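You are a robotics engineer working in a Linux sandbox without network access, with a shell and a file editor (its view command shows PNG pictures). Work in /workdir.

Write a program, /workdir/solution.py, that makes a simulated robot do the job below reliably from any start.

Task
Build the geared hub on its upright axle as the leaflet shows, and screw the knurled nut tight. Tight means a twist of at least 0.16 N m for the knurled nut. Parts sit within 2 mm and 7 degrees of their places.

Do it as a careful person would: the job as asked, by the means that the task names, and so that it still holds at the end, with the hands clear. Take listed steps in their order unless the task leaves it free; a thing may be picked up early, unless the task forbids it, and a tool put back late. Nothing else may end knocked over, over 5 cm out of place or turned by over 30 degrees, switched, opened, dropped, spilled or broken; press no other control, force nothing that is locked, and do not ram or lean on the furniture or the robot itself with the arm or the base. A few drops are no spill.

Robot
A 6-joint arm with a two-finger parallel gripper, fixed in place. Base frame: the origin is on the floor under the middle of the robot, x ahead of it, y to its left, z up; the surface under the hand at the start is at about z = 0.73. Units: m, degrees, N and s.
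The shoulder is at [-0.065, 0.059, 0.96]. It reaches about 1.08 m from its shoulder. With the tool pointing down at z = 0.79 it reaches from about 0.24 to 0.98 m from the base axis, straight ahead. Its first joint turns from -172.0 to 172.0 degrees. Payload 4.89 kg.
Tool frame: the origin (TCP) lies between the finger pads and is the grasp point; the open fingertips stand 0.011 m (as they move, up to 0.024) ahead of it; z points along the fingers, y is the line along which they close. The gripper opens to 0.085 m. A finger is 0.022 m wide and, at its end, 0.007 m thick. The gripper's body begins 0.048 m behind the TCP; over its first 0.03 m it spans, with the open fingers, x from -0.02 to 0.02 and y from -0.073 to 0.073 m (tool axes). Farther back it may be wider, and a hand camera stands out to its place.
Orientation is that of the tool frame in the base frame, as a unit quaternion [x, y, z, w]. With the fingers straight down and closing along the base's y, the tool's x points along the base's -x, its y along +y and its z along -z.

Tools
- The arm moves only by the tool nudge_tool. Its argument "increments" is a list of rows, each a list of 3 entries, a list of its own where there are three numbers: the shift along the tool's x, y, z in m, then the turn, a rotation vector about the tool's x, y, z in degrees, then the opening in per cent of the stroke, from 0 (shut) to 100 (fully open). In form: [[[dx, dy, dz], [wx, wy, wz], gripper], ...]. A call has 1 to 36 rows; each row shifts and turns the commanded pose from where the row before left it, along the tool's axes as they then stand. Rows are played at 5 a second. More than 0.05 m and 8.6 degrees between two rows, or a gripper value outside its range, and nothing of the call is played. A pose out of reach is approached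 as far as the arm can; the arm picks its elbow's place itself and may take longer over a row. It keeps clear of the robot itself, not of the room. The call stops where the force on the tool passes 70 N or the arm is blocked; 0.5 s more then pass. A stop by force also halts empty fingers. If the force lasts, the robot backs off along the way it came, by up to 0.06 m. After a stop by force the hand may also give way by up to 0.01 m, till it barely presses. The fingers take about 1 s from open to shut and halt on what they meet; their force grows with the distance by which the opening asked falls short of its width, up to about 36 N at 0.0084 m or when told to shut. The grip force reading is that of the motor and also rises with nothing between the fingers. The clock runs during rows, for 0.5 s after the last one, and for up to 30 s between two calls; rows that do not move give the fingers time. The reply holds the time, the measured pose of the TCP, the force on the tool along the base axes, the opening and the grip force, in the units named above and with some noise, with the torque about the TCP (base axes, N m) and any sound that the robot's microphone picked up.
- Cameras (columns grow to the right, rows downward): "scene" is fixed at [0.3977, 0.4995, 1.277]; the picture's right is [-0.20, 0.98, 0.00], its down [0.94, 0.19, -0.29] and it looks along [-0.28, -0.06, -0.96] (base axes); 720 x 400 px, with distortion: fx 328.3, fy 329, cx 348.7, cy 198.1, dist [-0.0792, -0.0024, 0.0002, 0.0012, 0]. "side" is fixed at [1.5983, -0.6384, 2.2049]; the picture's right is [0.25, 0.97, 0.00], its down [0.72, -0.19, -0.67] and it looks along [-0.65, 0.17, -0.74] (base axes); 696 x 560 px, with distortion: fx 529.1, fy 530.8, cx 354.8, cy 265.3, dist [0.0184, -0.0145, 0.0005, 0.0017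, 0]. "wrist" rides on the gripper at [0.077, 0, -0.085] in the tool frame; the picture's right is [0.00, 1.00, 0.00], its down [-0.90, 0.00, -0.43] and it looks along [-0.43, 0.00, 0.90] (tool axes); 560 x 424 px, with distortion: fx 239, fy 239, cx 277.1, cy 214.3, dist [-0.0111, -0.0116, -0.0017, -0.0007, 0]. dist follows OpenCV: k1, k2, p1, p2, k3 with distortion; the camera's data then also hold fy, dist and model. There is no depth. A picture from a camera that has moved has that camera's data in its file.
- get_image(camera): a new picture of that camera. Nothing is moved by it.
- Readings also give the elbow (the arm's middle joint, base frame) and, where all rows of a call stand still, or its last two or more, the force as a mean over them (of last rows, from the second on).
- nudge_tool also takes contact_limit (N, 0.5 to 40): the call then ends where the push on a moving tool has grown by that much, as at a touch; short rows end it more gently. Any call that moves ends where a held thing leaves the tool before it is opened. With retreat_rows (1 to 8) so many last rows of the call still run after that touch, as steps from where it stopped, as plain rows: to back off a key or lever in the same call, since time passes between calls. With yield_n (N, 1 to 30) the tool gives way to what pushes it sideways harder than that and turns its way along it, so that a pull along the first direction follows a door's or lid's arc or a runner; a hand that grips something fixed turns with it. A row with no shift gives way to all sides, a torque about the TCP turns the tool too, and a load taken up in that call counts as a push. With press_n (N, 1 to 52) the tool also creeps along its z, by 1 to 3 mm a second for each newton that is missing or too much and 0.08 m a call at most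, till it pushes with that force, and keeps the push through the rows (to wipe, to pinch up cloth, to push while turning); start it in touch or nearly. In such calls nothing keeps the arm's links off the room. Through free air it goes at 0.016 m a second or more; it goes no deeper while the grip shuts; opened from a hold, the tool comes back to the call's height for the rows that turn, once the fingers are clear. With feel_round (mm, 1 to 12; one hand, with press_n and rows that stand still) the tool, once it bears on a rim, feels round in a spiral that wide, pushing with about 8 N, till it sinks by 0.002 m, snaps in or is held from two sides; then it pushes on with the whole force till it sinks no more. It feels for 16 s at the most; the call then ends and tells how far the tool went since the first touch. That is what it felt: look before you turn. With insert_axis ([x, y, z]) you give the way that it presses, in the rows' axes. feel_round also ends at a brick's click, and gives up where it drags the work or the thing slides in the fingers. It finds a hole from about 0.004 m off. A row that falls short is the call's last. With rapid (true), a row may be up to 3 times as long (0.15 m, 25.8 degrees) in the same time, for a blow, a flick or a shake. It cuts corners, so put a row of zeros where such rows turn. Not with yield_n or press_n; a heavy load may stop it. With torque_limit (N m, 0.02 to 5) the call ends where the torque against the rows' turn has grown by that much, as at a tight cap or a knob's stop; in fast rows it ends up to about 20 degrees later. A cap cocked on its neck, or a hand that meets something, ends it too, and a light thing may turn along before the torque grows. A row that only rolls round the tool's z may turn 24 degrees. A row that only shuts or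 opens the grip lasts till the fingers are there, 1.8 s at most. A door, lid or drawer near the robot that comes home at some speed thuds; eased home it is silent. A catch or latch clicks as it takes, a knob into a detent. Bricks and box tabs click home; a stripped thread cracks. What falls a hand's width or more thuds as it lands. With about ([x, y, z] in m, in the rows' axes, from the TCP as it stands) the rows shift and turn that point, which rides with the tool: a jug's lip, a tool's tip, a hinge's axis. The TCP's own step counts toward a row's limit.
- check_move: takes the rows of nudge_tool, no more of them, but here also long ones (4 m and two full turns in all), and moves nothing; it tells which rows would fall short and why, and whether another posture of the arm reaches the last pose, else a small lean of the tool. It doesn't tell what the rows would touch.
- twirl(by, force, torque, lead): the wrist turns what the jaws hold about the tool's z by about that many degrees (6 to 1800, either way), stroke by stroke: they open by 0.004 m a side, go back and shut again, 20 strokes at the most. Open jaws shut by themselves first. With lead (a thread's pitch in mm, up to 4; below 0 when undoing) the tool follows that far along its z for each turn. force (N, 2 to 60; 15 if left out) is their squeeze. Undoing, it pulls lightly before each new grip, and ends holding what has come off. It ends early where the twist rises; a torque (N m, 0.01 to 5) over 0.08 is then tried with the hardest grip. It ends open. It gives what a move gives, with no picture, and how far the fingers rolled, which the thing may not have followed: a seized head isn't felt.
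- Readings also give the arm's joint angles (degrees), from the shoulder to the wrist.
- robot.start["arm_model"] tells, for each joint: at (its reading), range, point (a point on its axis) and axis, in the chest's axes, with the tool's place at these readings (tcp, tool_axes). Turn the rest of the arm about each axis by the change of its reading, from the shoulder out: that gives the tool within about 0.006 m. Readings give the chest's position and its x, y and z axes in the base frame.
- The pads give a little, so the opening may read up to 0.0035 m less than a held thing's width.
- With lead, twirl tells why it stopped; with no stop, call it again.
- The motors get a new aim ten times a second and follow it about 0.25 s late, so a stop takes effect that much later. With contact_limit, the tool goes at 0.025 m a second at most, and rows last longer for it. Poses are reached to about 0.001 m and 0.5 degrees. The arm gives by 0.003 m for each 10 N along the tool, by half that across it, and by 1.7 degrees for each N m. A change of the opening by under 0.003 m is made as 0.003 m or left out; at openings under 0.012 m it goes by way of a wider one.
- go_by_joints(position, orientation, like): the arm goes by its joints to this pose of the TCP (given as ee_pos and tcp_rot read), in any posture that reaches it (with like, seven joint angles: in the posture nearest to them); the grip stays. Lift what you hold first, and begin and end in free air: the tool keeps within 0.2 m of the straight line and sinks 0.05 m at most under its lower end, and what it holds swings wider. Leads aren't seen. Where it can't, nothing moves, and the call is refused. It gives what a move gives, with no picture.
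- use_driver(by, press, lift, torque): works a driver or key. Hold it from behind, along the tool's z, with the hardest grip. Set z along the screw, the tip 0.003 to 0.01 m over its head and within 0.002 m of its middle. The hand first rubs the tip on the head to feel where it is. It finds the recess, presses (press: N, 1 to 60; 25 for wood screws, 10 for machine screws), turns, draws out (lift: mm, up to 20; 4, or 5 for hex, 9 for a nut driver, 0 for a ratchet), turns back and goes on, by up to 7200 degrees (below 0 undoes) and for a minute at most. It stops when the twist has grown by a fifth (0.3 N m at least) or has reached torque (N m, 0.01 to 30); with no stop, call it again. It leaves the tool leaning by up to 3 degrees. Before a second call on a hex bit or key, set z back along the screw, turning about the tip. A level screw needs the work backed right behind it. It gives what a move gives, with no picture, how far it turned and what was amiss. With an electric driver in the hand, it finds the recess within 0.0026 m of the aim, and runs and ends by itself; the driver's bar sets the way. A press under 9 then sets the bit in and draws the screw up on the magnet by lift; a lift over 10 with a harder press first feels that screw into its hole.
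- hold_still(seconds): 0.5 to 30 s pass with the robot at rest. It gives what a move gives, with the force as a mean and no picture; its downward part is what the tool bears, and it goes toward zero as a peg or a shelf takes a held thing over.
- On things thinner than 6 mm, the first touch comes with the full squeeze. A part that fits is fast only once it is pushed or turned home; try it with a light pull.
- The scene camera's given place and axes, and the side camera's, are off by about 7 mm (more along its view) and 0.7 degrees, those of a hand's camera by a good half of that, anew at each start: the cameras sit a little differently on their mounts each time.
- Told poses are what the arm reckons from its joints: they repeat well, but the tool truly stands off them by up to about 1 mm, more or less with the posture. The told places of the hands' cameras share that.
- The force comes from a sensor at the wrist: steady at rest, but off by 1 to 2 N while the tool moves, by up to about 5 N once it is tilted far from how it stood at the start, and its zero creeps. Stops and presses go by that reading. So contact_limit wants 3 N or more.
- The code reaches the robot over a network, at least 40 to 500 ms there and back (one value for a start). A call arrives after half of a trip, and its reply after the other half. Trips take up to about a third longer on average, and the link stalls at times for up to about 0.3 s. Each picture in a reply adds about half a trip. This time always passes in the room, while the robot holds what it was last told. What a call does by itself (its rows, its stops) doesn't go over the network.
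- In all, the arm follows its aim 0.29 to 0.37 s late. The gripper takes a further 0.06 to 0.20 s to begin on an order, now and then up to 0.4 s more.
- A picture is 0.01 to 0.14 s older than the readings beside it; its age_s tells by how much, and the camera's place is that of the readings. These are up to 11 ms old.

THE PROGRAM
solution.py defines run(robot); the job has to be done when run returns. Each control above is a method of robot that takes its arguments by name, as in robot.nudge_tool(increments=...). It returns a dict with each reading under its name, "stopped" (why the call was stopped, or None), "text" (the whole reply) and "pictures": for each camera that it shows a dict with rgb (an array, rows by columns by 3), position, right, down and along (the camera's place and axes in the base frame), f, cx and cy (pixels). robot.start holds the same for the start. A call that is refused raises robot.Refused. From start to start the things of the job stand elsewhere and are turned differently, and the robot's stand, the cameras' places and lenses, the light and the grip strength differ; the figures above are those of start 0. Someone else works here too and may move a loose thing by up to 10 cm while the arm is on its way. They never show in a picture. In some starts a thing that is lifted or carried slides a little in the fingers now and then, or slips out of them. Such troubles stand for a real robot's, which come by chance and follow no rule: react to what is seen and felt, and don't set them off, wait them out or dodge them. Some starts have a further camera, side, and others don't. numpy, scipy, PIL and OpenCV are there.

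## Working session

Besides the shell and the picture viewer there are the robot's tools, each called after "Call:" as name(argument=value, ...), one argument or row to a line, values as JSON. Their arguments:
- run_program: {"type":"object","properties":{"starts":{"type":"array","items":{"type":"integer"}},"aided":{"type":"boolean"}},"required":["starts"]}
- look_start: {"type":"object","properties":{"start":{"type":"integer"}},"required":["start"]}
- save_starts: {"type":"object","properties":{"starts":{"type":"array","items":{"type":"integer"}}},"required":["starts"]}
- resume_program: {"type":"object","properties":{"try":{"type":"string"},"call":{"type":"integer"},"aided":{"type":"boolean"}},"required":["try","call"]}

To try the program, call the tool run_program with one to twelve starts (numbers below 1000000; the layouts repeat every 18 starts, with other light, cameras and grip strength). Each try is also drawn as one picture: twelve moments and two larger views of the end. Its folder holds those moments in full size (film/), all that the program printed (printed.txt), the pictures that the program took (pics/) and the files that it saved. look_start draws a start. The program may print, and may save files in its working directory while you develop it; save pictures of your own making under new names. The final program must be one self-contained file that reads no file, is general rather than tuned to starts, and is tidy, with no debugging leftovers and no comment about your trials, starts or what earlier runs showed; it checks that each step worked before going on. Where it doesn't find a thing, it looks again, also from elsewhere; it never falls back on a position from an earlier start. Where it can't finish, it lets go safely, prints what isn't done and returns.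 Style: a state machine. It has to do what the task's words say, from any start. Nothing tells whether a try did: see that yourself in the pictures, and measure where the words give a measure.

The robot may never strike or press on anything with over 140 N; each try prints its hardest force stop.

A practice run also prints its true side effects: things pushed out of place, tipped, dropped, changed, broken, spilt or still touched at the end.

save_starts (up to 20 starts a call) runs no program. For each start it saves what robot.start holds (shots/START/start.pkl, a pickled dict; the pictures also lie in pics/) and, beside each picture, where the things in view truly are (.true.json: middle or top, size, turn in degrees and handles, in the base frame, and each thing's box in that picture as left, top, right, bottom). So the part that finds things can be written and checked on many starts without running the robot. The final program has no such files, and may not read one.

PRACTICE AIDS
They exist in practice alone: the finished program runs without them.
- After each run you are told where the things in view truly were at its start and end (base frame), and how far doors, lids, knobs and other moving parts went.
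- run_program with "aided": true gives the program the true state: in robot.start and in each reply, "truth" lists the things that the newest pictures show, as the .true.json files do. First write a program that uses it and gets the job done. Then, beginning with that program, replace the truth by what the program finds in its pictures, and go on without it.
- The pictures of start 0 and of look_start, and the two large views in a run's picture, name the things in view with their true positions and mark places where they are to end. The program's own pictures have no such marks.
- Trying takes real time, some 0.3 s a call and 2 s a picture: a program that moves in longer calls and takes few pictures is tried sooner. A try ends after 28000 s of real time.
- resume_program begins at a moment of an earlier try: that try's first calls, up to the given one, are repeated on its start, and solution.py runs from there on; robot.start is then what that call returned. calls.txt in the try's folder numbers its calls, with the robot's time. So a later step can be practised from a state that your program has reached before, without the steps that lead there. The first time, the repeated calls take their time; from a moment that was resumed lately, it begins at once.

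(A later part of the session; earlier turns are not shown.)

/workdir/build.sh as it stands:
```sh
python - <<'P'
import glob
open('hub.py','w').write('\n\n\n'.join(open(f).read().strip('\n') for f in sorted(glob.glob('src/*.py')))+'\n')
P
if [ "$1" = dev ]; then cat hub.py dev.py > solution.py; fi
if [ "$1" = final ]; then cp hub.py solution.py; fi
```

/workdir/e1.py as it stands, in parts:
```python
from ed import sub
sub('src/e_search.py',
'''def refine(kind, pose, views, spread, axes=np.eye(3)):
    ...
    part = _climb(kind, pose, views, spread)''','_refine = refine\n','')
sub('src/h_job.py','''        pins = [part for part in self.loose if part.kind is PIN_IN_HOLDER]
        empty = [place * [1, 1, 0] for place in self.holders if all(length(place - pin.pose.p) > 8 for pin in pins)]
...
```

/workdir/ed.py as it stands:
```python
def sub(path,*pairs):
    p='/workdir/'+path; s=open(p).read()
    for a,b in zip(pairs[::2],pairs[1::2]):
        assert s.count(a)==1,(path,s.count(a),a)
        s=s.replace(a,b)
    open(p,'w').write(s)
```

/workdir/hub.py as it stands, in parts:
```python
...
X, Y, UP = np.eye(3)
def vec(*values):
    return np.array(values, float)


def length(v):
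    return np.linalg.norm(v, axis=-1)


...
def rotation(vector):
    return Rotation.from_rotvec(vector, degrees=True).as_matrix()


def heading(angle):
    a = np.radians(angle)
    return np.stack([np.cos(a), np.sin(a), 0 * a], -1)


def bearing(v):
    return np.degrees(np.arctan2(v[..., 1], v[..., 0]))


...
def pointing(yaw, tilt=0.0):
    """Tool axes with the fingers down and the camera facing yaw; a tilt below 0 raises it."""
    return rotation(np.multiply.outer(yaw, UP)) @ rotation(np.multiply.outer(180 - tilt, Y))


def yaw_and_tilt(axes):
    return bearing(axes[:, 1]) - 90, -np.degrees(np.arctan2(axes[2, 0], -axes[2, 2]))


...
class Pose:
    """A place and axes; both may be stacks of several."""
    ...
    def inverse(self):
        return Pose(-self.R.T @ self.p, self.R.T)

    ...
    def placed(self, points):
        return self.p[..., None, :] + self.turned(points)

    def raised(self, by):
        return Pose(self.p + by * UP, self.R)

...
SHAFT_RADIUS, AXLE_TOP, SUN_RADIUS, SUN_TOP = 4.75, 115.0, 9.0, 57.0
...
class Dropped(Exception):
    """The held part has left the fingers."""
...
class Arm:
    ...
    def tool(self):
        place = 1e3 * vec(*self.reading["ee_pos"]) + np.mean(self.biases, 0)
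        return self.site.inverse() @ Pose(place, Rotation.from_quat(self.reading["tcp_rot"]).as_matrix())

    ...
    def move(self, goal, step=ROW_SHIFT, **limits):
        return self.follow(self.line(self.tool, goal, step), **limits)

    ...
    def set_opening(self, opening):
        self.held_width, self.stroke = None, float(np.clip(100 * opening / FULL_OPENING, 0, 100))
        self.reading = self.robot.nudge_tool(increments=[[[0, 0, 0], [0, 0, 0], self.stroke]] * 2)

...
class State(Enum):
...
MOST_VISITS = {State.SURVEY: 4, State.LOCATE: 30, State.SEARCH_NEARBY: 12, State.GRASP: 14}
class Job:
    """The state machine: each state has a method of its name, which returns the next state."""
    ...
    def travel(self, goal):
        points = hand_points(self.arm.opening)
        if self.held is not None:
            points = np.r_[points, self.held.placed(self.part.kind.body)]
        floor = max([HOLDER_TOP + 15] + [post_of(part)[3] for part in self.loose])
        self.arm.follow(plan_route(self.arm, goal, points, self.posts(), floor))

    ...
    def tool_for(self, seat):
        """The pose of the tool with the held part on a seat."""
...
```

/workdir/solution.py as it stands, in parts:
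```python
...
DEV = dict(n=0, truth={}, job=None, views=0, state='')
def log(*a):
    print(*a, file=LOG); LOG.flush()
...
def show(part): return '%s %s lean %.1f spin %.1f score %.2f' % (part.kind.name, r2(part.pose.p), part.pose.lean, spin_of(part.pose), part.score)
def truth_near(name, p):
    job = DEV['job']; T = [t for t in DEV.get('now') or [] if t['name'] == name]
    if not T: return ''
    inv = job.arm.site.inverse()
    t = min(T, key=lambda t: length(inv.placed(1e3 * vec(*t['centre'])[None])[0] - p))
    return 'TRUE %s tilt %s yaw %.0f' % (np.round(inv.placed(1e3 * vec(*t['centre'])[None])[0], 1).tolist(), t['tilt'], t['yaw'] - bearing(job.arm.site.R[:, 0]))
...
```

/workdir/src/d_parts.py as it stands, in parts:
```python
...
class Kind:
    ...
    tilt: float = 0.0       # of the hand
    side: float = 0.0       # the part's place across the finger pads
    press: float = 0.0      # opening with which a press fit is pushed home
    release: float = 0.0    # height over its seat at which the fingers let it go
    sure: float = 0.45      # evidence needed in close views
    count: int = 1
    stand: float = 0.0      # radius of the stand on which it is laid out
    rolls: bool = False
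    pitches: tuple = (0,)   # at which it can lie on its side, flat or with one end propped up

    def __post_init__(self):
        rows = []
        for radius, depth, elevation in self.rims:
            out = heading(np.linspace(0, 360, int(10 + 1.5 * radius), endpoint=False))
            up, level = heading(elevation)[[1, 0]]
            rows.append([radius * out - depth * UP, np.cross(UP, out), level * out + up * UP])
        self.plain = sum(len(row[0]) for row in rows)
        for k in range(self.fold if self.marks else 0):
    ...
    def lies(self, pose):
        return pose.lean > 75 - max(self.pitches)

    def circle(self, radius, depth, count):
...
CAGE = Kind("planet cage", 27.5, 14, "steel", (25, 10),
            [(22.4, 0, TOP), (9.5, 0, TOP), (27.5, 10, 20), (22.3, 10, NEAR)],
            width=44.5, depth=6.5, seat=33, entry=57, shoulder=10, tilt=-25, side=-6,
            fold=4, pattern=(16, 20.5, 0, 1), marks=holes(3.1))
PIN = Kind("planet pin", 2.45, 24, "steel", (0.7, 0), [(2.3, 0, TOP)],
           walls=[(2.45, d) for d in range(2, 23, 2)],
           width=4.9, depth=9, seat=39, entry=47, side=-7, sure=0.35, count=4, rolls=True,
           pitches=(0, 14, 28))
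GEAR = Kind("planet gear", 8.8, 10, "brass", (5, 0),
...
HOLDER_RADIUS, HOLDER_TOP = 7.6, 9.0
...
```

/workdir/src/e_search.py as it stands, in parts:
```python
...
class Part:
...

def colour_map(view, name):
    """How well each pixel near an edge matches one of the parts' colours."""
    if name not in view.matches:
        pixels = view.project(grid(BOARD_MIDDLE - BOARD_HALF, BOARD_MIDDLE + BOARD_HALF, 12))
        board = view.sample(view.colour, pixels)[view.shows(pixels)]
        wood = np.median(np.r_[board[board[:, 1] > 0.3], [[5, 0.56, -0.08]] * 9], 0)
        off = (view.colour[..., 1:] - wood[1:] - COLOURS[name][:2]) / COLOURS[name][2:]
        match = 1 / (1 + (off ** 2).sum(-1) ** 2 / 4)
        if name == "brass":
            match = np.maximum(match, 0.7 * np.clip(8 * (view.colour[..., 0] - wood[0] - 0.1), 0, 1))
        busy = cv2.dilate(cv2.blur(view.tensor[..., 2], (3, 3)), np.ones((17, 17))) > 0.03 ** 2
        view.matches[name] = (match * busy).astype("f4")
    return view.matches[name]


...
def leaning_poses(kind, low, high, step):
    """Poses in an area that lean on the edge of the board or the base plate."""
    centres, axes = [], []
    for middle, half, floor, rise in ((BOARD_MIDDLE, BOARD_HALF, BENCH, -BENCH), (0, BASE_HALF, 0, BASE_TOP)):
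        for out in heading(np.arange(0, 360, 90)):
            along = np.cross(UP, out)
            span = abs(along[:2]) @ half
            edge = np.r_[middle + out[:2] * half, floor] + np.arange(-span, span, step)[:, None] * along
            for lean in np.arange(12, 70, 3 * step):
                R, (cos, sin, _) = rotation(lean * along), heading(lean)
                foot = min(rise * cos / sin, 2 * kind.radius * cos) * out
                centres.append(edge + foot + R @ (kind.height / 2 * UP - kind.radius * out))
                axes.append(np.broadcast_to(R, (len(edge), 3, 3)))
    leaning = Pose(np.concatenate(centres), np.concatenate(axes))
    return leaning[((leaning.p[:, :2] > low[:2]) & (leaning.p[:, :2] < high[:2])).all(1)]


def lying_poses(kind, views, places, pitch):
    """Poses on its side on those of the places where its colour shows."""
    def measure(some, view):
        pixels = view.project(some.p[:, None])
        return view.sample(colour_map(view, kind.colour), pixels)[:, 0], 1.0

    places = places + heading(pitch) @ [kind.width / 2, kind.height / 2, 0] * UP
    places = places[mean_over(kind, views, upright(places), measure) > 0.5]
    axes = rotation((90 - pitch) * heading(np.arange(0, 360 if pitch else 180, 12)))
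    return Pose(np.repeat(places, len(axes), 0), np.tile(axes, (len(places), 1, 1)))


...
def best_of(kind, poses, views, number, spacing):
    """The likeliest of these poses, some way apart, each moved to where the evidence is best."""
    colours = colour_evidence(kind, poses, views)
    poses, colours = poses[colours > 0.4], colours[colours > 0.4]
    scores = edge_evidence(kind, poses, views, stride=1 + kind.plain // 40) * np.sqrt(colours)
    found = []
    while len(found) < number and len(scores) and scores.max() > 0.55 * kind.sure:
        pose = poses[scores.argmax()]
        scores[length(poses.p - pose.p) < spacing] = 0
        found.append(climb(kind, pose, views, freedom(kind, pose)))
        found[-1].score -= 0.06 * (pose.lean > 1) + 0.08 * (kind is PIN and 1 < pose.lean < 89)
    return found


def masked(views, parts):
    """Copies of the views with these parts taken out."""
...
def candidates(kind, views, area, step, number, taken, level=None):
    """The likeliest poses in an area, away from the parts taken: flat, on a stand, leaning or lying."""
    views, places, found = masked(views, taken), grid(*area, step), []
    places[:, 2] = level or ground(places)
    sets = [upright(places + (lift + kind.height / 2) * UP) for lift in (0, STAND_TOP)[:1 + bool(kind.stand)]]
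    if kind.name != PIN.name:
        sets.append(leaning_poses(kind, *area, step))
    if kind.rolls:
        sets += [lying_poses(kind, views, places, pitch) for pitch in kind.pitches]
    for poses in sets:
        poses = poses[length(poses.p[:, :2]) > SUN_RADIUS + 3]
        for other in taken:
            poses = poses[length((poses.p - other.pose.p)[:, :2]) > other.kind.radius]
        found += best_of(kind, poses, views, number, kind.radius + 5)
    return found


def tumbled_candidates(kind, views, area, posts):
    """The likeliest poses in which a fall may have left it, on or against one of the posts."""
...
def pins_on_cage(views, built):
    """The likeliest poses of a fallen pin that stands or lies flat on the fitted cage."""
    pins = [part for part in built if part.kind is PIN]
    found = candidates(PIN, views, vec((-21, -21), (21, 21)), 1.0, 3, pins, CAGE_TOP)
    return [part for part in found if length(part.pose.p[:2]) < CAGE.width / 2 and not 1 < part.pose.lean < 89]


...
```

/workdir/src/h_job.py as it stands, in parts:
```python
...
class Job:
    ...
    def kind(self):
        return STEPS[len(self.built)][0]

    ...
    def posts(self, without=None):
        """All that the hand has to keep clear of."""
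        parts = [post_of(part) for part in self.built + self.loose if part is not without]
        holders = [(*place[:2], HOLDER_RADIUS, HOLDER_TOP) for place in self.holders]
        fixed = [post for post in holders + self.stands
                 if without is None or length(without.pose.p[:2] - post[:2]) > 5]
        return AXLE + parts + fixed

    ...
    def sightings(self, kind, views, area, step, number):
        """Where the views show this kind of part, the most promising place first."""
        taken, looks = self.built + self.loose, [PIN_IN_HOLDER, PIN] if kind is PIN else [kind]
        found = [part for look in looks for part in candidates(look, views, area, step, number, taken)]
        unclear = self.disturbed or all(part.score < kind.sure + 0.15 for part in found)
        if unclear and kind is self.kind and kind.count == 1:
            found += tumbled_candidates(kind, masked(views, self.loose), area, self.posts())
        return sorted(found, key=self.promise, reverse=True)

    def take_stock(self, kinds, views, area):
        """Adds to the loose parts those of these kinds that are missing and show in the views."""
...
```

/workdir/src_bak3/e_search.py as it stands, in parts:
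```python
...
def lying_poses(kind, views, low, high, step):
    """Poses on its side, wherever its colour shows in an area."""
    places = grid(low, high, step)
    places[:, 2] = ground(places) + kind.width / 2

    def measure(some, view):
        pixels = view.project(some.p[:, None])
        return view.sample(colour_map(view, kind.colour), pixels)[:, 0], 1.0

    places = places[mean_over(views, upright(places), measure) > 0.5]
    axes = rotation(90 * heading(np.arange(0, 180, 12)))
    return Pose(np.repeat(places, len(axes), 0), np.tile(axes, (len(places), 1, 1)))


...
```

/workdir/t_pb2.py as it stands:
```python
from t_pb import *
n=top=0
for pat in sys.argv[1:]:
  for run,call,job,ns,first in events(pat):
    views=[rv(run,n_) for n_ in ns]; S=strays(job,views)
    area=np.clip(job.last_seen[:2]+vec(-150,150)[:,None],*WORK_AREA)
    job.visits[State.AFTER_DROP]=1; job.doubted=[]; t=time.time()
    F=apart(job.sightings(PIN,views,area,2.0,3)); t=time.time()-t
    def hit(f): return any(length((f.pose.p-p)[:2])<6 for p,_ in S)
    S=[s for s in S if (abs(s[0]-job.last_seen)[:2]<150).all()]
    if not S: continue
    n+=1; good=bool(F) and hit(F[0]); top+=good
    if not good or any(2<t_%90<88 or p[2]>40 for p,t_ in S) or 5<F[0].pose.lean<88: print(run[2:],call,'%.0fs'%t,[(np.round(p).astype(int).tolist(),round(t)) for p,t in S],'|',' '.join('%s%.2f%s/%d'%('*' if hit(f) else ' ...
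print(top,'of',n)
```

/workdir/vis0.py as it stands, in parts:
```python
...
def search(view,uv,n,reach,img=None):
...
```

```bash
cd /workdir && export OMP_NUM_THREADS=1 OPENBLAS_NUM_THREADS=1 && python - <<'E'
from ed import sub
sub('src/d_parts.py',
'''    pitches: tuple = (0,)   # at which it can lie on its side, flat or with one end propped up
''','''    lies_at: float = 75.0   # lean from which it shows its side rather than its top
''',
'''        return pose.lean > 75 - max(self.pitches)
''','''        return pose.lean > self.lies_at
''',
'''count=4, rolls=True,
           pitches=(0, 14, 28))''','''count=4, rolls=True, lies_at=40)''')
sub('src/e_search.py',
'''def lying_poses(kind, views, places, pitch):''','''def lying_poses(kind, views, places):''',
'''    places = places + heading(pitch) @ [kind.width / 2, kind.height / 2, 0] * UP
''','''    places = places + kind.width / 2 * UP
''',
'''    axes = rotation((90 - pitch) * heading(np.arange(0, 360 if pitch else 180, 12)))
''','''    axes = rotation(90 * heading(np.arange(0, 180, 12)))
''',
''' + 0.08 * (kind is PIN and 1 < pose.lean < 89)''','',
'''        sets += [lying_poses(kind, views, places, pitch) for pitch in kind.pitches]
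''','''        sets.append(lying_poses(kind, views, places))
''',
'''    return [part for part in found if length(part.pose.p[:2]) < CAGE.width / 2 and not 1 < part.pose.lean < 89]
''','''    return [part for part in found if length(part.pose.p[:2]) < CAGE.width / 2]


def propped_pins(views, area, holders):
    """The likeliest poses in an area of a fallen pin that leans on the rim of one of the holders."""
    ranges = np.arange(0, 360, 10), np.arange(-45, 46, 15), np.arange(25, 46, 5)
    ways, askew, pitches = vec(*itertools.product(*ranges)).T
    axes = rotation((90 - pitches)[:, None] * heading(ways - 90))
    touch = HOLDER_RADIUS * heading(ways + askew) + HOLDER_TOP * UP
    along = PIN.height / 2 - HOLDER_TOP / np.sin(np.radians(pitches))
    offsets = touch + along[:, None] * axes[..., 2] + PIN.radius * UP
    found = []
    for holder in holders:
        poses = inside(Pose(holder * [1, 1, 0] + offsets, axes), *area)
        found += [Part(PIN, part.pose, part.score - 0.06) for part in best_of(PIN, poses, views, 2, 5.0)]
    return found
''',
'''    leaning = Pose(np.concatenate(centres), np.concatenate(axes))
    return leaning[((leaning.p[:, :2] > low[:2]) & (leaning.p[:, :2] < high[:2])).all(1)]
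''','''    return inside(Pose(np.concatenate(centres), np.concatenate(axes)), low, high)
''',
'''def colour_map(''','''def inside(poses, low, high):
    return poses[((poses.p[:, :2] > low[:2]) & (poses.p[:, :2] < high[:2])).all(1)]


def colour_map(''')
sub('src/h_job.py',
'''            found += tumbled_candidates(kind, masked(views, self.loose), area, self.posts())
''','''            found += tumbled_candidates(kind, masked(views, self.loose), area, self.posts())
        if unclear and kind is PIN:
            found += propped_pins(masked(views, self.loose), area, self.holders)
''')
E
sh build.sh; time python t_pl2.py 039_start20[0458] 038_start207 | grep -v "ghost \[" | cut -c1-200; python t_pb2.py 039_start208 038_start207 | cut -c1-200
```

```text
9_start204 770 flat [  9. -22.  16.] 90 -> None []
9_start208 536 prop [ 123. -112.    8.] 124 -> ([123.2, -112.5, 8.8], 53) [(57, 0.49), (0, 0.3)]
9_start208 686 prop [ 123. -112.    8.] 124 -> None [(59, 0.34), (0, 0.32)]
Counter({('flat', 'flat'): 65, ('ghost', 'ghost'): 37, 'n': 26, ('up', 'up'): 26, ('ghost', 'flat'): 13, ('flat', 'ghost'): 1, ('prop', 'prop'): 1, ('prop', 'ghost'): 1})
9_start208 221 1s [([123, -112, 8], 124)] | 0.38[3,-158,12]/0 0.28[23,-156,12]/0 *0.28[123,-112,9]/51
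9_start208 252 1s [([123, -112, 8], 124), ([154, -111, 12], 0)] | *0.76[154,-111,12]/0 0.47[15,-153,12]/0 0.36[-5,-166,2]/89 *0.35[123,-112,9]/65
9_start208 283 1s [([123, -112, 8], 124), ([125, -93, 12], 0)] | *0.72[126,-94,12]/0 *0.32[123,-112,8]/62
9_start208 320 1s [([123, -112, 8], 124), ([98, -76, 12], 0)] | *0.75[99,-77,12]/0 *0.53[123,-112,10]/61
9_start208 473 1s [([123, -112, 8], 124), ([39, -57, 12], 180)] | *0.65[40,-58,12]/0 *0.38[123,-112,9]/64 0.33[20,-158,12]/0
9_start208 524 1s [([123, -112, 8], 124)] | *0.36[126,-112,2]/89
9_start208 542 1s [([123, -112, 8], 124)] | 0.32[29,-161,12]/0 *0.30[123,-112,9]/58 0.27[38,-159,12]/0 0.25[19,-156,2]/89
9_start208 674 1s [([123, -112, 8], 124)] | *0.38[127,-113,2]/89
9_start208 692 1s [([123, -112, 8], 124)] | *0.35[123,-112,8]/56 0.32[29,-161,12]/0 0.24[39,-160,12]/0
8_start207 218 1s [([237, -128, 8], 119)] | 0.25[22,-157,12]/0 *0.23[238,-129,9]/58 0.01[12,-177,-10]/90
8_start207 255 1s [([58, -15, 16], 90)] | 0.37[17,-20,15]/90 *0.35[58,-14,15]/90 0.01[42,140,-10]/89
24 of 28
real	0m28.329s
user	0m27.685s
sys	0m0.259s
```

```bash
cd /workdir && export OMP_NUM_THREADS=1 OPENBLAS_NUM_THREADS=1 && python - <<'E'
from ed import sub
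sub('src/e_search.py',
'''    found = []
    for holder in holders:
        poses = inside(Pose(holder * [1, 1, 0] + offsets, axes), *area)
        found += [Part(PIN, part.pose, part.score - 0.06) for part in best_of(PIN, poses, views, 2, 5.0)]
    return found
''','''    sets = [inside(Pose(holder * [1, 1, 0] + offsets, axes), *area) for holder in holders]
    return [part for poses in sets for part in best_of(PIN, poses, views, 2, 5.0)]
''')
E
cat > stress5.py <<'E'


# practice only: lets pins fall by their holders and over the cage
_carry, _verify = Job.carry, Job.verify
S4 = dict(n=0, total=0)
def carry(self):
    arm, step = self.arm, len(self.built)
    dice = S4.setdefault('dice', np.random.default_rng(int(arm.first_view.image.sum()) % 100000))
    if S4['n']: log('RESULT ok', self.kind.name, dict((k.name[:6], v) for k, v in self.visits.items())); S4['n'] = 0
    if self.kind is PIN and S4['total'] < 3 * (step - 1) and dice.uniform() < 0.85:
        self.visits.clear(); S4['n'] = 1; S4['total'] += 1
        here = (arm.tool @ self.held).p
        if any(length((here - h)[:2]) < 8 for h in self.holders) and dice.uniform() < 0.7:
            yaw, tilt = yaw_and_tilt(arm.tool.R)
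            arm.move(Pose(arm.tool.p + dice.uniform(4, 12) * heading(dice.uniform(0, 360)), pointing(yaw, dice.uniform(-12, 12))))
            log('  forced drop by holder')
        else:
            goal = self.tool_for(self.seat).raised(AXLE_TOP + 10 - self.kind.seat)
            self.travel(Pose(goal.p + dice.uniform(3, 9) * heading(dice.uniform(0, 360)), goal.R))
            log('  forced drop over cage')
        arm.set_opening(22)
        raise Dropped()
    return _carry(self)
def verify(self):
    state = _verify(self)
    return State.DONE if len(self.built) == 6 else state
Job.carry, Job.verify = carry, verify
MOST_VISITS[State.SURVEY] = 2
def logged(f):
    def g(self):
        state = f(self); inv = self.arm.site.inverse()
        log('  all', [(np.round(inv.placed(1e3 * vec(*t['centre'])[None])[0]).astype(int).tolist(), t['tilt']) for t in DEV.get('now') or [] if t['name'] == self.kind.name])
        if state is State.GRASP: log('  located', show(self.part), 'way %.0f ' % bearing(self.part.pose.axis), truth_near(self.kind.name, self.part.pose.p))
        return state
    return g
Job.search_nearby, Job.search_cage = logged(Job.search_nearby), logged(Job.search_cage)
E
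sh build.sh dev && cat stress5.py >> solution.py && python -m py_compile solution.py && python -m pyflakes hub.py 2>/dev/null; awk 'length>112' hub.py
```

```text
(no output)
```

Call:
run_program(
  starts=[210,211,212,213,214,215],
  aided=true,
)

```text
start 210: the program ran to its end; ended at 3419 s after 2372 calls; force stops 0; side effects: none; picture: runs/040_start210/film.png
truly, at the start (base frame, m): red bearing middle [0.125, 0.545, 0.753], turned 0.0 degrees; planet cage middle [-0.094, 0.583, 0.749], turned 150.0 degrees; planet pin middle [0.38, 0.535, 0.754], turned 0.0 degrees; planet gear middle [0.082, 0.498, 0.747], turned -165.0 degrees; planet pin middle [0.43, 0.535, 0.754], turned 0.0 degrees; planet gear middle [0.241, 0.791, 0.747], turned 65.0 degrees; planet pin middle [0.48, 0.535, 0.754], turned 0.0 degrees; planet gear middle [0.519, 0.48, 0.738], turned -1.0 degrees; planet pin middle [0.53, 0.535, 0.754], turned 0.0 degrees; planet gear middle [0.518, 0.677, 0.747], turned -31.0 degrees; cage plate middle [0.125, 0.635, 0.753], turned 0.0 degrees; gear ring middle [-0.002, 0.557, 0.754], turned -87.0 degrees; cross clutch middle [0.125, 0.73, 0.753], turned 0.0 degrees; hub shell middle [-0.102, 0.701, 0.769], turned -157.0 degrees; blue bearing middle [0.218, 0.497, 0.746], turned 71.0 degrees; dust cover middle [0.455, 0.69, 0.753], turned 0.0 degrees
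truly, at the end (base frame, m): red bearing middle [0.255, 0.661, 0.772], turned 1.0 degrees; planet cage middle [0.255, 0.66, 0.782], turned 158.0 degrees; planet pin middle [0.261, 0.675, 0.793], turned 1.0 degrees; planet gear middle [0.082, 0.499, 0.747], turned -165.0 degrees; planet pin middle [0.27, 0.654, 0.793], turned -23.0 degrees; planet gear middle [0.241, 0.792, 0.747], turned 65.0 degrees; planet pin middle [0.249, 0.645, 0.793], turned -7.0 degrees; planet pin middle [0.241, 0.666, 0.793], turned 163.0 degrees; planet gear middle [0.518, 0.678, 0.747], turned -31.0 degrees; cage plate middle [0.125, 0.636, 0.753], turned 0.0 degrees; gear ring middle [-0.002, 0.558, 0.754], turned -87.0 degrees; cross clutch middle [0.125, 0.731, 0.753], turned 0.0 degrees; hub shell middle [-0.102, 0.701, 0.769], turned -157.0 degrees; blue bearing middle [0.218, 0.498, 0.746], turned 71.0 degrees; dust cover middle [0.455, 0.691, 0.753], turned 0.0 degrees; axle sleeve middle [0.63, 0.644, 0.746], turned -176.0 degrees
The red bearing is in place.
The planet cage is in place.
The planet pin slipped out of the fingers.
The planet pin slipped out of the fingers.
The planet pin slipped out of the fingers.
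The planet pin is in place.
The planet pin slipped out of the fingers.
The planet pin slipped out of the fingers.
The planet pin slipped out of the fingers.
The planet pin is in place.
The planet pin slipped out of the fingers.
The planet pin slipped out of the fingers.
The planet pin slipped out of the fingers.
The planet pin is in place.
The planet pin slipped out of the fingers.
The planet pin slipped out of the fingers.
The planet pin slipped out of the fingers.
The planet pin is in place.

start 211: the program ran to its end; ended at 1876 s after 1213 calls; force stops 1, the hardest at 98 N; side effects: none; picture: runs/040_start211/film.png
truly, at the start (base frame, m): red bearing middle [0.332, 0.368, 0.753], turned -45.0 degrees; planet cage middle [0.392, 0.527, 0.749], turned -46.0 degrees; planet gear middle [0.636, 0.212, 0.747], turned 59.0 degrees; planet gear middle [0.733, 0.294, 0.747], turned -84.0 degrees; planet gear middle [0.636, 0.397, 0.747], turned -131.0 degrees; planet gear middle [0.753, 0.196, 0.747], turned 70.0 degrees; cage plate middle [0.396, 0.431, 0.753], turned -45.0 degrees; gear ring middle [0.36, 0.637, 0.754], turned -78.0 degrees; cross clutch middle [0.463, 0.499, 0.753], turned -45.0 degrees; hub shell middle [0.229, 0.605, 0.769], turned -105.0 degrees; blue bearing middle [0.572, 0.438, 0.746], turned -19.0 degrees; dust cover middle [0.668, 0.237, 0.753], turned -45.0 degrees; axle sleeve middle [0.808, 0.187, 0.746], turned -5.0 degrees; knurled nut middle [0.787, 0.264, 0.747], turned 25.0 degrees; hub axle middle [0.506, 0.357, 0.799], turned -45.0 degrees; hub gear parts board middle [0.491, 0.343, 0.741], turned -45.0 degrees
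truly, at the end (base frame, m): red bearing middle [0.506, 0.357, 0.772], turned -45.0 degrees; planet cage middle [0.506, 0.357, 0.782], turned -41.0 degrees; planet pin middle [0.57, 0.381, 0.744], turned -148.0 degrees; planet gear middle [0.636, 0.212, 0.747], turned 59.0 degrees; planet pin middle [0.518, 0.347, 0.793], turned 64.0 degrees; planet gear middle [0.733, 0.294, 0.747], turned -84.0 degrees; planet gear middle [0.636, 0.397, 0.747], turned -131.0 degrees; planet pin middle [0.609, 0.07, 0.763], turned -48.0 degrees; planet gear middle [0.753, 0.196, 0.747], turned 70.0 degrees; cage plate middle [0.396, 0.431, 0.753], turned -45.0 degrees; gear ring middle [0.36, 0.637, 0.754], turned -78.0 degrees; cross clutch middle [0.463, 0.499, 0.753], turned -45.0 degrees; hub shell middle [0.229, 0.605, 0.769], turned -105.0 degrees; blue bearing middle [0.572, 0.438, 0.746], turned -19.0 degrees; dust cover middle [0.668, 0.237, 0.753], turned -45.0 degrees; axle sleeve middle [0.808, 0.187, 0.746], turned -5.0 degrees
The red bearing is in place.
The planet cage is in place.
The planet pin slipped out of the fingers.
The planet pin slipped out of the fingers.
The planet pin slipped out of the fingers.
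The planet pin is in place.
The planet pin slipped out of the fingers.
Trouble in state GRASP: stopped in row 14: the force on the tool passed its limit at 98 N (the readings are from after the stop); the commanded pose is now the measured one
The planet pin slipped out of the fingers.
The planet pin is in place.
The planet pin slipped out of the fingers.
The planet pin slipped out of the fingers.
The planet pin slipped out of the fingers.
The planet pin slipped out of the fingers.
The planet pin is in place.
Giving up: no progress in state SURVEY.
Not fitted: 1 x planet pin, 4 x planet gear, 1 x cage plate, 1 x gear ring, 1 x cross clutch, 1 x hub shell, 1 x blue bearing, 1 x dust cover, 1 x axle sleeve, 1 x knurled nut.
The nut is not tight.

start 212: the program ran to its end; ended at 4318 s after 3025 calls; force stops 0; side effects: none; picture: runs/040_start212/film.png
truly, at the start (base frame, m): red bearing middle [0.125, 0.595, 0.753], turned 0.0 degrees; planet cage middle [0.055, 0.578, 0.749], turned 41.0 degrees; planet gear middle [0.203, 0.797, 0.747], turned -168.0 degrees; planet gear middle [0.302, 0.804, 0.747], turned 170.0 degrees; planet gear middle [0.46, 0.557, 0.747], turned -74.0 degrees; planet gear middle [0.595, 0.57, 0.747], turned -5.0 degrees; cage plate middle [0.125, 0.685, 0.753], turned 0.0 degrees; gear ring middle [0.252, 0.576, 0.754], turned 110.0 degrees; cross clutch middle [0.125, 0.78, 0.753], turned 0.0 degrees; hub shell middle [0.005, 0.674, 0.769], turned 171.0 degrees; blue bearing middle [0.052, 0.805, 0.746], turned -18.0 degrees; dust cover middle [0.455, 0.74, 0.753], turned 0.0 degrees; axle sleeve middle [0.58, 0.675, 0.746], turned 33.0 degrees; knurled nut middle [0.396, 0.719, 0.747], turned 113.0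 degrees; rim plug middle [-0.226, 0.567, 0.752], turned 0.0 degrees; rim plug middle [-0.226, 0.603, 0.752], turned 0.0 degrees
truly, at the end (base frame, m): red bearing middle [0.256, 0.711, 0.772], turned -3.0 degrees; planet cage middle [0.257, 0.711, 0.782], turned 46.0 degrees; planet pin middle [0.268, 0.723, 0.793], turned 120.0 degrees; planet gear middle [0.204, 0.798, 0.747], turned -168.0 degrees; planet pin middle [0.213, 0.649, 0.744], turned 92.0 degrees; planet gear middle [0.303, 0.805, 0.747], turned 170.0 degrees; planet pin middle [0.509, 0.66, 0.754], turned 0.0 degrees; planet gear middle [0.461, 0.558, 0.747], turned -74.0 degrees; planet pin middle [0.245, 0.7, 0.793], turned -149.0 degrees; planet gear middle [0.596, 0.57, 0.747], turned -5.0 degrees; cage plate middle [0.126, 0.686, 0.753], turned 0.0 degrees; gear ring middle [0.253, 0.577, 0.754], turned 110.0 degrees; cross clutch middle [0.126, 0.781, 0.753], turned 0.0 degrees; hub shell middle [0.006, 0.675, 0.769], turned 171.0 degrees; blue bearing middle [0.053, 0.806, 0.746], turned -18.0 degrees; dust cover middle [0.456, 0.741, 0.753], turned 0.0 degrees
The red bearing is in place.
The planet cage is in place.
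The planet pin slipped out of the fingers.
The planet pin slipped out of the fingers.
The planet pin slipped out of the fingers.
The planet pin is in place.
The planet pin slipped out of the fingers.
The planet pin is in place.
The planet pin slipped out of the fingers.
The planet pin slipped out of the fingers.
The planet pin slipped out of the fingers.
The planet pin is in place.
The planet pin slipped out of the fingers.
The planet pin slipped out of the fingers.
The planet pin slipped out of the fingers.
The planet pin slipped out of the fingers.
The planet pin slipped out of the fingers.
Giving up: no progress in state SET_DOWN.
Not fitted: 1 x planet pin, 4 x planet gear, 1 x cage plate, 1 x gear ring, 1 x cross clutch, 1 x hub shell, 1 x blue bearing, 1 x dust cover, 1 x axle sleeve, 1 x knurled nut.
The nut is not tight.

start 213: the program ran to its end; ended at 2110 s after 1304 calls; force stops 0; side effects: none; picture: runs/040_start213/film.png
truly, at the start (base frame, m): red bearing middle [0.125, 0.595, 0.753], turned 0.0 degrees; planet cage middle [-0.057, 0.648, 0.749], turned 139.0 degrees; planet gear middle [0.399, 0.521, 0.735], turned -36.0 degrees; planet gear middle [0.435, 0.51, 0.735], turned 77.0 degrees; planet gear middle [0.327, 0.546, 0.747], turned 117.0 degrees; planet gear middle [0.637, 0.651, 0.747], turned 143.0 degrees; cage plate middle [0.125, 0.685, 0.753], turned 0.0 degrees; gear ring middle [0.053, 0.556, 0.754], turned -51.0 degrees; cross clutch middle [0.125, 0.78, 0.753], turned 0.0 degrees; hub shell middle [-0.143, 0.795, 0.769], turned 15.0 degrees; blue bearing middle [0.439, 0.647, 0.746], turned -74.0 degrees; dust cover middle [0.455, 0.74, 0.753], turned 0.0 degrees; axle sleeve middle [0.623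, 0.732, 0.746], turned -91.0 degrees; knurled nut middle [0.36, 0.671, 0.747], turned 156.0 degrees; hub axle middle [0.255, 0.71, 0.799], turned 0.0 degrees; hub gear parts board middle [0.255, 0.69, 0.741], turned 0.0 degrees
truly, at the end (base frame, m): red bearing middle [0.255, 0.71, 0.772], turned -1.0 degrees; planet cage middle [0.255, 0.71, 0.782], turned -169.0 degrees; planet pin middle [0.239, 0.707, 0.793], turned 138.0 degrees; planet gear middle [0.399, 0.521, 0.735], turned -36.0 degrees; planet pin middle [0.149, 0.674, 0.744], turned -93.0 degrees; planet gear middle [0.435, 0.51, 0.735], turned 77.0 degrees; planet pin middle [0.252, 0.726, 0.793], turned -28.0 degrees; planet gear middle [0.327, 0.546, 0.747], turned 117.0 degrees; planet pin middle [0.164, 0.678, 0.744], turned 172.0 degrees; planet gear middle [0.637, 0.651, 0.747], turned 143.0 degrees; cage plate middle [0.125, 0.685, 0.753], turned 0.0 degrees; gear ring middle [0.053, 0.556, 0.754], turned -51.0 degrees; cross clutch middle [0.125, 0.78, 0.753], turned 0.0 degrees; hub shell middle [-0.143, 0.795, 0.769], turned 15.0 degrees; blue bearing middle [0.439, 0.647, 0.746], turned -74.0 degrees; dust cover middle [0.455, 0.74, 0.753], turned 0.0 degrees
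The red bearing is in place.
The planet cage is in place.
The planet pin slipped out of the fingers.
The planet pin slipped out of the fingers.
The planet pin slipped out of the fingers.
The planet pin slipped out of the fingers.
The planet pin is in place.
The planet pin slipped out of the fingers.
The planet pin is in place.
The planet pin slipped out of the fingers.
The planet pin slipped out of the fingers.
The planet pin slipped out of the fingers.
The planet pin is in place.
The planet pin slipped out of the fingers.
The planet pin slipped out of the fingers.
The planet pin slipped out of the fingers.
The planet pin is in place.

start 214: the program ran to its end; ended at 1572 s after 897 calls; force stops 0; side effects: none; picture: runs/040_start214/film.png
truly, at the start (base frame, m): red bearing middle [0.438, 0.474, 0.753], turned -45.0 degrees; planet cage middle [0.487, 0.721, 0.749], turned 88.0 degrees; planet gear middle [0.442, 0.527, 0.747], turned -58.0 degrees; planet gear middle [0.732, 0.48, 0.747], turned 138.0 degrees; planet gear middle [0.723, 0.521, 0.747], turned 165.0 degrees; planet gear middle [0.888, 0.263, 0.747], turned -136.0 degrees; cage plate middle [0.502, 0.537, 0.753], turned -45.0 degrees; gear ring middle [0.289, 0.622, 0.754], turned 104.0 degrees; cross clutch middle [0.569, 0.605, 0.753], turned -45.0 degrees; hub shell middle [0.329, 0.723, 0.769], turned -62.0 degrees; blue bearing middle [0.769, 0.432, 0.746], turned -39.0 degrees; dust cover middle [0.774, 0.343, 0.753], turned -45.0 degrees; knurled nut middle [0.811, 0.384, 0.747], turned 64.0 degrees; rim plug middle [0.17, 0.702, 0.752], turned -45.0 degrees; rim plug middle [0.196, 0.728, 0.752], turned -45.0 degrees; rim plug middle [0.145, 0.728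, 0.752], turned -45.0 degrees
truly, at the end (base frame, m): red bearing middle [0.612, 0.463, 0.771], turned -45.0 degrees; planet cage middle [0.612, 0.463, 0.782], turned 133.0 degrees; planet pin middle [0.6, 0.452, 0.793], turned -44.0 degrees; planet gear middle [0.442, 0.527, 0.747], turned -58.0 degrees; planet pin middle [0.601, 0.475, 0.793], turned -26.0 degrees; planet gear middle [0.732, 0.48, 0.747], turned 138.0 degrees; planet pin middle [0.623, 0.451, 0.793], turned 46.0 degrees; planet gear middle [0.723, 0.521, 0.747], turned 165.0 degrees; planet pin middle [0.62, 0.478, 0.801], turned 128.0 degrees; planet gear middle [0.888, 0.263, 0.747], turned -136.0 degrees; cage plate middle [0.502, 0.537, 0.753], turned -45.0 degrees; gear ring middle [0.289, 0.622, 0.754], turned 104.0 degrees; cross clutch middle [0.569, 0.605, 0.753], turned -45.0 degrees; hub shell middle [0.329, 0.723, 0.769], turned -62.0 degrees; blue bearing middle [0.769, 0.432, 0.746], turned -39.0 degrees; dust cover middle [0.774, 0.343, 0.753], turned -45.0 degrees
The red bearing is in place.
The planet cage is in place.
The planet pin slipped out of the fingers.
The planet pin slipped out of the fingers.
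The planet pin slipped out of the fingers.
The planet pin is in place.
The planet pin slipped out of the fingers.
The planet pin slipped out of the fingers.
The planet pin slipped out of the fingers.
The planet pin is in place.
The planet pin slipped out of the fingers.
The planet pin slipped out of the fingers.
The planet pin slipped out of the fingers.
The planet pin is in place.
The planet pin is in place.

start 215: the program ran to its end; ended at 1473 s after 1050 calls; force stops 0; side effects: none; picture: runs/040_start215/film.png
truly, at the start (base frame, m): red bearing middle [0.175, 0.595, 0.753], turned 0.0 degrees; planet cage middle [0.035, 0.854, 0.746], turned 19.0 degrees; planet pin middle [0.43, 0.585, 0.754], turned 0.0 degrees; planet gear middle [0.53, 0.552, 0.747], turned -12.0 degrees; planet pin middle [0.48, 0.585, 0.754], turned 0.0 degrees; planet gear middle [0.614, 0.54, 0.747], turned -46.0 degrees; planet pin middle [0.53, 0.585, 0.754], turned 0.0 degrees; planet gear middle [0.358, 0.835, 0.747], turned 56.0 degrees; planet gear middle [0.565, 0.685, 0.747], turned 167.0 degrees; cage plate middle [0.175, 0.685, 0.753], turned 0.0 degrees; gear ring middle [0.241, 0.819, 0.754], turned -6.0 degrees; cross clutch middle [0.175, 0.78, 0.753], turned 0.0 degrees; hub shell middle [-0.067, 0.769, 0.769], turned 159.0 degrees; blue bearing middle [0.402, 0.53, 0.742], turned -10.0 degrees; dust cover middle [0.505, 0.74, 0.753], turned 0.0 degrees; axle sleeve middle [0.642, 0.672, 0.746], turned 156.0 degrees
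truly, at the end (base frame, m): red bearing middle [0.305, 0.71, 0.771], turned 1.0 degrees; planet cage middle [0.305, 0.71, 0.782], turned 0.0 degrees; planet pin middle [0.44, 0.669, 0.754], turned -179.0 degrees; planet gear middle [0.53, 0.552, 0.747], turned -12.0 degrees; planet pin middle [0.328, 0.607, 0.754], turned 142.0 degrees; planet gear middle [0.614, 0.54, 0.747], turned -46.0 degrees; planet pin middle [0.317, 0.707, 0.801], turned 66.0 degrees; planet gear middle [0.358, 0.835, 0.747], turned 56.0 degrees; planet pin middle [0.36, 0.703, 0.768], turned -28.0 degrees; planet gear middle [0.565, 0.685, 0.747], turned 167.0 degrees; cage plate middle [0.175, 0.685, 0.753], turned 0.0 degrees; gear ring middle [0.241, 0.819, 0.754], turned -6.0 degrees; cross clutch middle [0.175, 0.78, 0.753], turned 0.0 degrees; hub shell middle [-0.067, 0.769, 0.769], turned 159.0 degrees; blue bearing middle [0.402, 0.529, 0.742], turned -10.0 degrees; dust cover middle [0.505, 0.74, 0.753], turned 0.0 degrees
The red bearing is in place.
The planet cage is in place.
The planet pin slipped out of the fingers.
The planet pin slipped out of the fingers.
The planet pin slipped out of the fingers.
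The planet pin is in place.
The planet pin slipped out of the fingers.
The planet pin slipped out of the fingers.
The planet pin slipped out of the fingers.
The planet pin slipped out of the fingers.
The planet pin slipped out of the fingers.
The planet pin slipped out of the fingers.
Giving up: no progress in state CARRY.
Not fitted: 3 x planet pin, 4 x planet gear, 1 x cage plate, 1 x gear ring, 1 x cross clutch, 1 x hub shell, 1 x blue bearing, 1 x dust cover, 1 x axle sleeve, 1 x knurled nut.
The nut is not tight.
```

```bash
cd /workdir && cat > t_p5.py <<'E'
import re,sys
txt=open(f'runs/{sys.argv[1]}/log.txt').read(); out=[]
for b in re.split(r'\n(?=[A-Z_]{4,} step)',txt):
    h=b.split('\n')[0].split()
    if len(h)<3 or int(h[2])<2: continue
    s=h[0][:8]+h[-1]
    def r(m): return str([round(float(x)) for x in m.strip('[]').split(',')]).replace(' ','')
    if m:=re.search(r'located planet pin (\[.*?\]) lean (\S+) .*?score (\S+) .*?(?:TRUE (\[.*?\]) tilt (\S+)|$)',b,re.M): s+=f' {r(m[1])}/{float(m[2]):.0f} s{m[3]} T{r(m[4]) if m[4] else ""}/{m[5]}'
    if m:=re.search(r'over planet pin (\[.*?\]) lean (\S+) .*?score (\S+) .*?(?:TRUE (\[.*?\]) tilt (\S+)|$)',b,re.M): s+=f' {r(m[1])} s{m[3]} T{r(m[4]) if m[4] else ""}/{m[5]}'
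    if m:=re.search(r'forced drop (\w+)',b): s+=' DROP-'+m[1]
    if m:=re.search(r'carrier (\S+) .*?yaw (\S+)',b): s+=f' car{m[1]}/{m[2]}'
    if h[0]=='GRASP': s+=' held' if 'held [' in b else ' nogrip' if '#' not in b else ' FAIL w%s'%min(map(float,re.findall(r' w(\S+)',b)))
    if h[0] in('AFTER_DROP','SEARCH_NEARBY','SET_DOWN','CARRY') and 'DROP' not in s[8:]: s=h[0][:3].lower()
    if h[0]=='INSERT': s+=' n%d'%b.count('#')
    out.append(('\n' if 'DROP-' in s else '')+s)
print(' | '.join(out)[:int(sys.argv[2]) if len(sys.argv)>2 else None])
E
for s in 214 213; do echo "=== $s"; python t_p5.py 040_start$s 5500; done
```

```text
=== 214
LOCATE166 [275,-125,12]/0 s0.65 T[275,-124,13]/0 | GRASP172 held | 
CARRY182 DROP-by | aft | sea | LOCATE198 [274,-125,12]/0 s0.64 T[275,-124,13]/0 | GRASP204 held | 
CARRY214 DROP-over | aft | VERIFY218 [0,-17,48] s0.07 T[-14,-70,3]/90 | SEARCH_C224 | sea | LOCATE248 [175,-125,12]/0 s0.58 T[175,-124,13]/0 | GRASP254 held | 
CARRY264 DROP-over | aft | VERIFY268 [0,-17,49] s0.08 T[20,-59,3]/90 | SEARCH_C274 | sea | LOCATE298 [125,-125,12]/0 s0.60 T[125,-124,13]/0 | GRASP304 held | car | INSERT317 n6 | VERIFY323 [0,-17,50] s0.53 T[0,-14,52]/0 car-1.7/179 | LOCATE331 [225,-125,12]/0 s0.61 T[224,-124,13]/0 | GRASP337 held | 
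CARRY347 DROP-by | aft | sea | LOCATE363 [-14,-73,2]/90 s0.57 T[-14,-70,3]/90 | GRASP369 held | set | LOCATE389 [-34,-109,12]/0 s0.74 T[-34,-108,13]/0 | GRASP397 held | 
CARRY407 DROP-over | aft | VERIFY411 [17,0,48] s0.15 T[0,-14,52]/0 | SEARCH_C417 | sea | LOCATE441 [45,-32,15]/90 s0.46 T[45,-32,17]/90 | GRASP447 held | set | LOCATE467 [134,-50,12]/0 s0.69 T[134,-49,13]/180 | GRASP475 held | 
CARRY485 DROP-over | aft | VERIFY489 [15,-1,52] s0.02 T[0,-14,52]/0 | SEARCH_C495 | sea | LOCATE519 [230,-102,2]/90 s0.53 T[231,-101,3]/90 | GRASP525 held | set | LOCATE545 [234,-49,12]/0 s0.60 T[235,-48,13]/0 | GRASP553 held | car | INSERT566 n6 | VERIFY572 [16,-1,51] s0.49 T[16,1,52]/0 car-2.4/178 | LOCATE580 | sea | LOCATE604 [37,-7,15]/90 s0.67 T[36,-5,17]/90 | GRASP616 held | set | LOCATE636 [135,-30,2]/90 s0.64 T[134,-28,3]/90 | GRASP644 held | set | LOCATE664 [134,-39,12]/0 s0.70 T[134,-38,13]/0 | GRASP672 held | 
CARRY682 DROP-over | aft | VERIFY686 [1,17,54] s0.17 T[-4,14,60]/0 | SEARCH_C692 [-4,13,59]/0 s0.47 T[-4,14,60]/0 | GRASP704 held | set | LOCATE722 [-35,-110,12]/0 s0.70 T[-34,-109,13]/0 | GRASP730 held | 
CARRY740 DROP-over | aft | VERIFY744 [0,17,50] s0.14 T[7,17,60]/0 | SEARCH_C750 [8,16,59]/0 s0.38 T[7,17,60]/0 | GRASP762 held | set | LOCATE780 [134,-29,12]/0 s0.65 T[134,-28,13]/0 | GRASP788 held | 
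CARRY798 DROP-over | aft | VERIFY802 [0,17,50] s0.37 T[-5,18,60]/0 car-1.7/178 | LOCATE808 [21,-60,2]/90 s0.56 T[20,-59,3]/90 | GRASP814 held | set | LOCATE834 [25,-110,3]/90 s0.55 T[25,-109,3]/90 | GRASP842 held | set | LOCATE862 [46,-110,12]/0 s0.71 T[46,-109,13]/0 | GRASP870 held | car | INSERT883 n6 | VERIFY889 [-17,1,51] s0.51 T[-16,2,52]/0 car-1.8/178
=== 213
LOCATE165 [275,-126,12]/0 s0.66 T[275,-126,12]/0 | GRASP171 held | aft | sea | LOCATE195 [275,-125,12]/0 s0.63 T[275,-126,12]/0 | GRASP201 held | 
CARRY211 DROP-by | aft | sea | LOCATE227 [225,-125,12]/0 s0.64 T[225,-126,12]/0 | GRASP233 held | 
CARRY243 DROP-by | aft | sea | LOCATE259 [175,-125,12]/0 s0.61 T[175,-126,12]/0 | GRASP265 held | 
CARRY275 DROP-over | aft | VERIFY279 [0,-17,49] s0.10 T[-11,-44,16]/90 | SEARCH_C285 | sea | LOCATE309 [125,-125,12]/0 s0.59 T[125,-126,12]/0 | GRASP315 held | car | INSERT328 n10 | VERIFY338 [-1,-16,51] s0.53 T[0,-17,51]/0 car-0.4/-180 | LOCATE346 [-11,-42,15]/90 s0.52 T[-11,-44,16]/90 | GRASP358 held | set | LOCATE378 [-15,-108,12]/0 s0.56 T[-15,-109,12]/0 | GRASP386 held | 
CARRY396 DROP-over | aft | VERIFY400 [16,0,48] s0.14 T[0,-17,51]/0 | SEARCH_C406 [-6,-11,49]/90 s0.51 T[0,-17,51]/0 | GRASP418 held | set | LOCATE438 [10,-114,2]/90 s0.67 T[10,-115,2]/90 | GRASP446 held | set | LOCATE466 [17,-110,12]/0 s0.61 T[17,-111,12]/180 | GRASP474 held | car | INSERT487 n6 | VERIFY493 [16,1,52] s0.46 T[16,-1,51]/180 car0.1/-180 | LOCATE501 [225,-125,12]/0 s0.60 T[226,-126,12]/0 | GRASP507 held | 
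CARRY517 DROP-over | aft | VERIFY521 [-1,17,49] s0.08 T[16,-1,51]/180 | SEARCH_C527 [-7,-10,49]/90 s0.38 T[16,-1,51]/180 | GRASP539 FAIL w0.0 | VERIFY552 [0,17,49] s0.06 T[16,-1,51]/180 | SEARCH_C560 [14,4,49]/90 s0.36 T[16,-1,51]/180 | GRASP572 FAIL w0.0 | VERIFY585 [-1,16,49] s0.05 T[16,-1,51]/180 | SEARCH_C593 | sea | LOCATE617 [4,90,2]/90 s0.57 T[5,89,2]/90 | GRASP623 held | set | LOCATE643 [20,-116,2]/90 s0.55 T[19,-118,2]/90 | GRASP651 held | set | LOCATE671 [16,-110,12]/0 s0.65 T[16,-111,12]/0 | GRASP679 held | 
CARRY689 DROP-over | aft | VERIFY693 [-1,17,50] s0.08 T[6,19,59]/0 | SEARCH_C699 [6,21,59]/0 s0.42 T[6,19,59]/0 | GRASP711 held | 
CARRY722 DROP-over | aft | VERIFY726 [0,16,47] s0.08 T[16,-1,51]/180 | SEARCH_C732 | sea | LOCATE756 [-8,93,2]/90 s0.51 T[-7,92,2]/90 | GRASP762 FAIL w13.6 | sea | LOCATE782 [-7,93,2]/90 s0.70 T[-7,91,2]/90 | GRASP788 held | set | LOCATE808 [-4,-110,2]/90 s0.54 T[-5,-111,2]/90 | GRASP816 held | set | LOCATE836 [-5,-120,12]/0 s0.66 T[-4,-121,12]/180 | GRASP844 held | car | INSERT857 n6 | VERIFY863 [0,16,51] s0.53 T[0,14,51]/180 car-0.2/180 | LOCATE871 [293,-125,3]/90 s0.57 T[295,-127,2]/90 | GRASP877 held | set | LOCATE897 [305,-59,12]/0 s0.68 T[305,-60,12]/180 | GRASP905 held | 
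CARRY915 DROP-over | aft | VERIFY919 [-15,1,52] s0.06 T[-15,8,49]/90 | SEARCH_C925 | sea | LOCATE949 [94,38,2]/90 s0.67 T[95,37,2]/90 | GRASP955 held | set | LOCATE975 [17,-110,12]/0 s0.56 T[17,-111,12]/180 | GRASP983 held | 
CARRY993 DROP-over | aft | VERIFY997 [-17,-1,48] s0.20 T[-14,10,49]/90 | SEARCH_C1003 [-15,11,49]/90 s0.45 T[-14,10,49]/90 | GRASP1015 held | set | LOCATE1035 [-24,-110,2]/90 s0.62 T[-24,-112,2]/90 | GRASP1043 held | set | LOCATE1063 [-35,-120,12]/0 s0.72 T[-35,-121,12]/0 | GRASP1071 held | 
CARRY1081 DROP-over | aft | VERIFY1085 [-16,1,48] s0.16 T[2,15,51]/180 | SEARCH_C1091 [-7,-9,49]/90 s0.39 T[17,-2,51]/180 | GRASP1103 FAIL w15.2 | VERIFY1116 [-17,1,48] s0.16 T[1,15,51]/180 | SEARCH_C1124 [11,5,49]/90 s0.39 T[16,-2,51]/180 | GRASP1136 held | set | LOCATE1156 [19,-112,2]/90 s0.51 T[19,-111,2]/90 | GRASP1164 held | set | LOCATE1184 [5,-109,12]/0 s0.55 T[5,-111,12]/180 | GRASP1192 held | car | INSERT1205 n91 | VERIFY1296 [-17,-1,52] s0.46 T[-16,-4,51]/180 car7.0/-169
```

```bash
cd /workdir && grep -n -B14 -A3 "at 98 N" runs/040_start211/log.txt | grep -v "loose\|view" | head -24 | cut -c1-210
```

```text
550-      #376 t560 r3 [3.36, -108.08, 69.28] [-225.0, -54.8] w13.0 F [0.6, 1.9, 0.9] Mz -0.25 
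551-  cpu 0.2
552-LOCATE step 3 planet pin call 376
553-      #377 t560 r1 [3.29, -108.29, 77.68] [-225.0, -55.0] w13.0 F [0.8, 1.9, 0.1] Mz -0.27 
554-      #378 t563 r2 [3.36, -108.36, 77.68] [-225.0, -55.0] w85.3 F [0.8, 1.9, 0.1] Mz -0.26 
555-      #379 t566 r10 [5.27, -110.27, 78.98] [-230.3, 0.1] w85.3 F [0.2, 0.5, -0.5] Mz -0.01 
556-      #380 t567 r1 [5.27, -110.41, 78.78] [-230.3, -0.0] w85.3 F [0.1, 0.7, -0.5] Mz 0.0 
558-      #382 t570 r11 [5.06, -110.62, 78.88] [50.3, 0.2] w85.3 F [0.3, -0.3, -1.2] Mz -0.01 
559-      #383 t571 r1 [5.13, -110.7, 78.88] [50.4, 0.2] w85.3 F [0.2, -0.1, -1.0] Mz -0.01 
561-  located planet pin [10.52, -113.95, 2.42] lean 90.0 spin 41.1 score 0.60 way -49 from stand [] TRUE [9.9, -114.6, 2.2] tilt 90 yaw 45
562-  cpu 0.3
563-GRASP step 3 planet pin call 384
564:      #385 t576 r14 [0.6, -100.93, 70.78] [-229.3, -49.7] w85.3 F [1.0, 1.4, 0.0] Mz -0.2 stops so far: 1, the hardest at 98 N stopped in row 14: the force on the tool passed its limit at 98 N (the readings
565-  cpu 0.7
566-BACK_OFF step 3 planet pin call 385
567:      #386 t577 r3 [0.11, -101.43, 101.08] [-229.2, -49.7] w85.3 F [0.8, 1.4, -0.6] Mz -0.21 stops so far: 1, the hardest at 98 N
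568-  cpu 0.0
569-LOCATE step 3 planet pin call 386
570:      #387 t580 r8 [10.43, -113.45, 69.48] [-230.0, -0.2] w85.3 F [0.1, -0.2, -0.2] Mz 0.0 stops so far: 1, the hardest at 98 N
571:      #388 t581 r1 [10.43, -113.45, 69.48] [-230.0, -0.3] w85.3 F [-0.1, -0.2, -0.5] Mz 0.0 stops so far: 1, the hardest at 98 N
573:      #390 t584 r12 [10.43, -113.45, 69.48] [49.6, -0.2] w85.3 F [-0.4, -0.1, -0.7] Mz 0.0 stops so far: 1, the hardest at 98 N
574:      #391 t585 r1 [10.43, -113.45, 69.48] [49.7, -0.2] w85.3 F [-0.3, 0.0, -0.6] Mz 0.0 stops so far: 1, the hardest at 98 N
576-  located planet pin [10.43, -113.94, 2.45] lean 90.0 spin 39.7 score 0.62 way -50 from stand [] TRUE [9.9, -114.6, 2.2] tilt 90 yaw 45
577-  cpu 0.3
```

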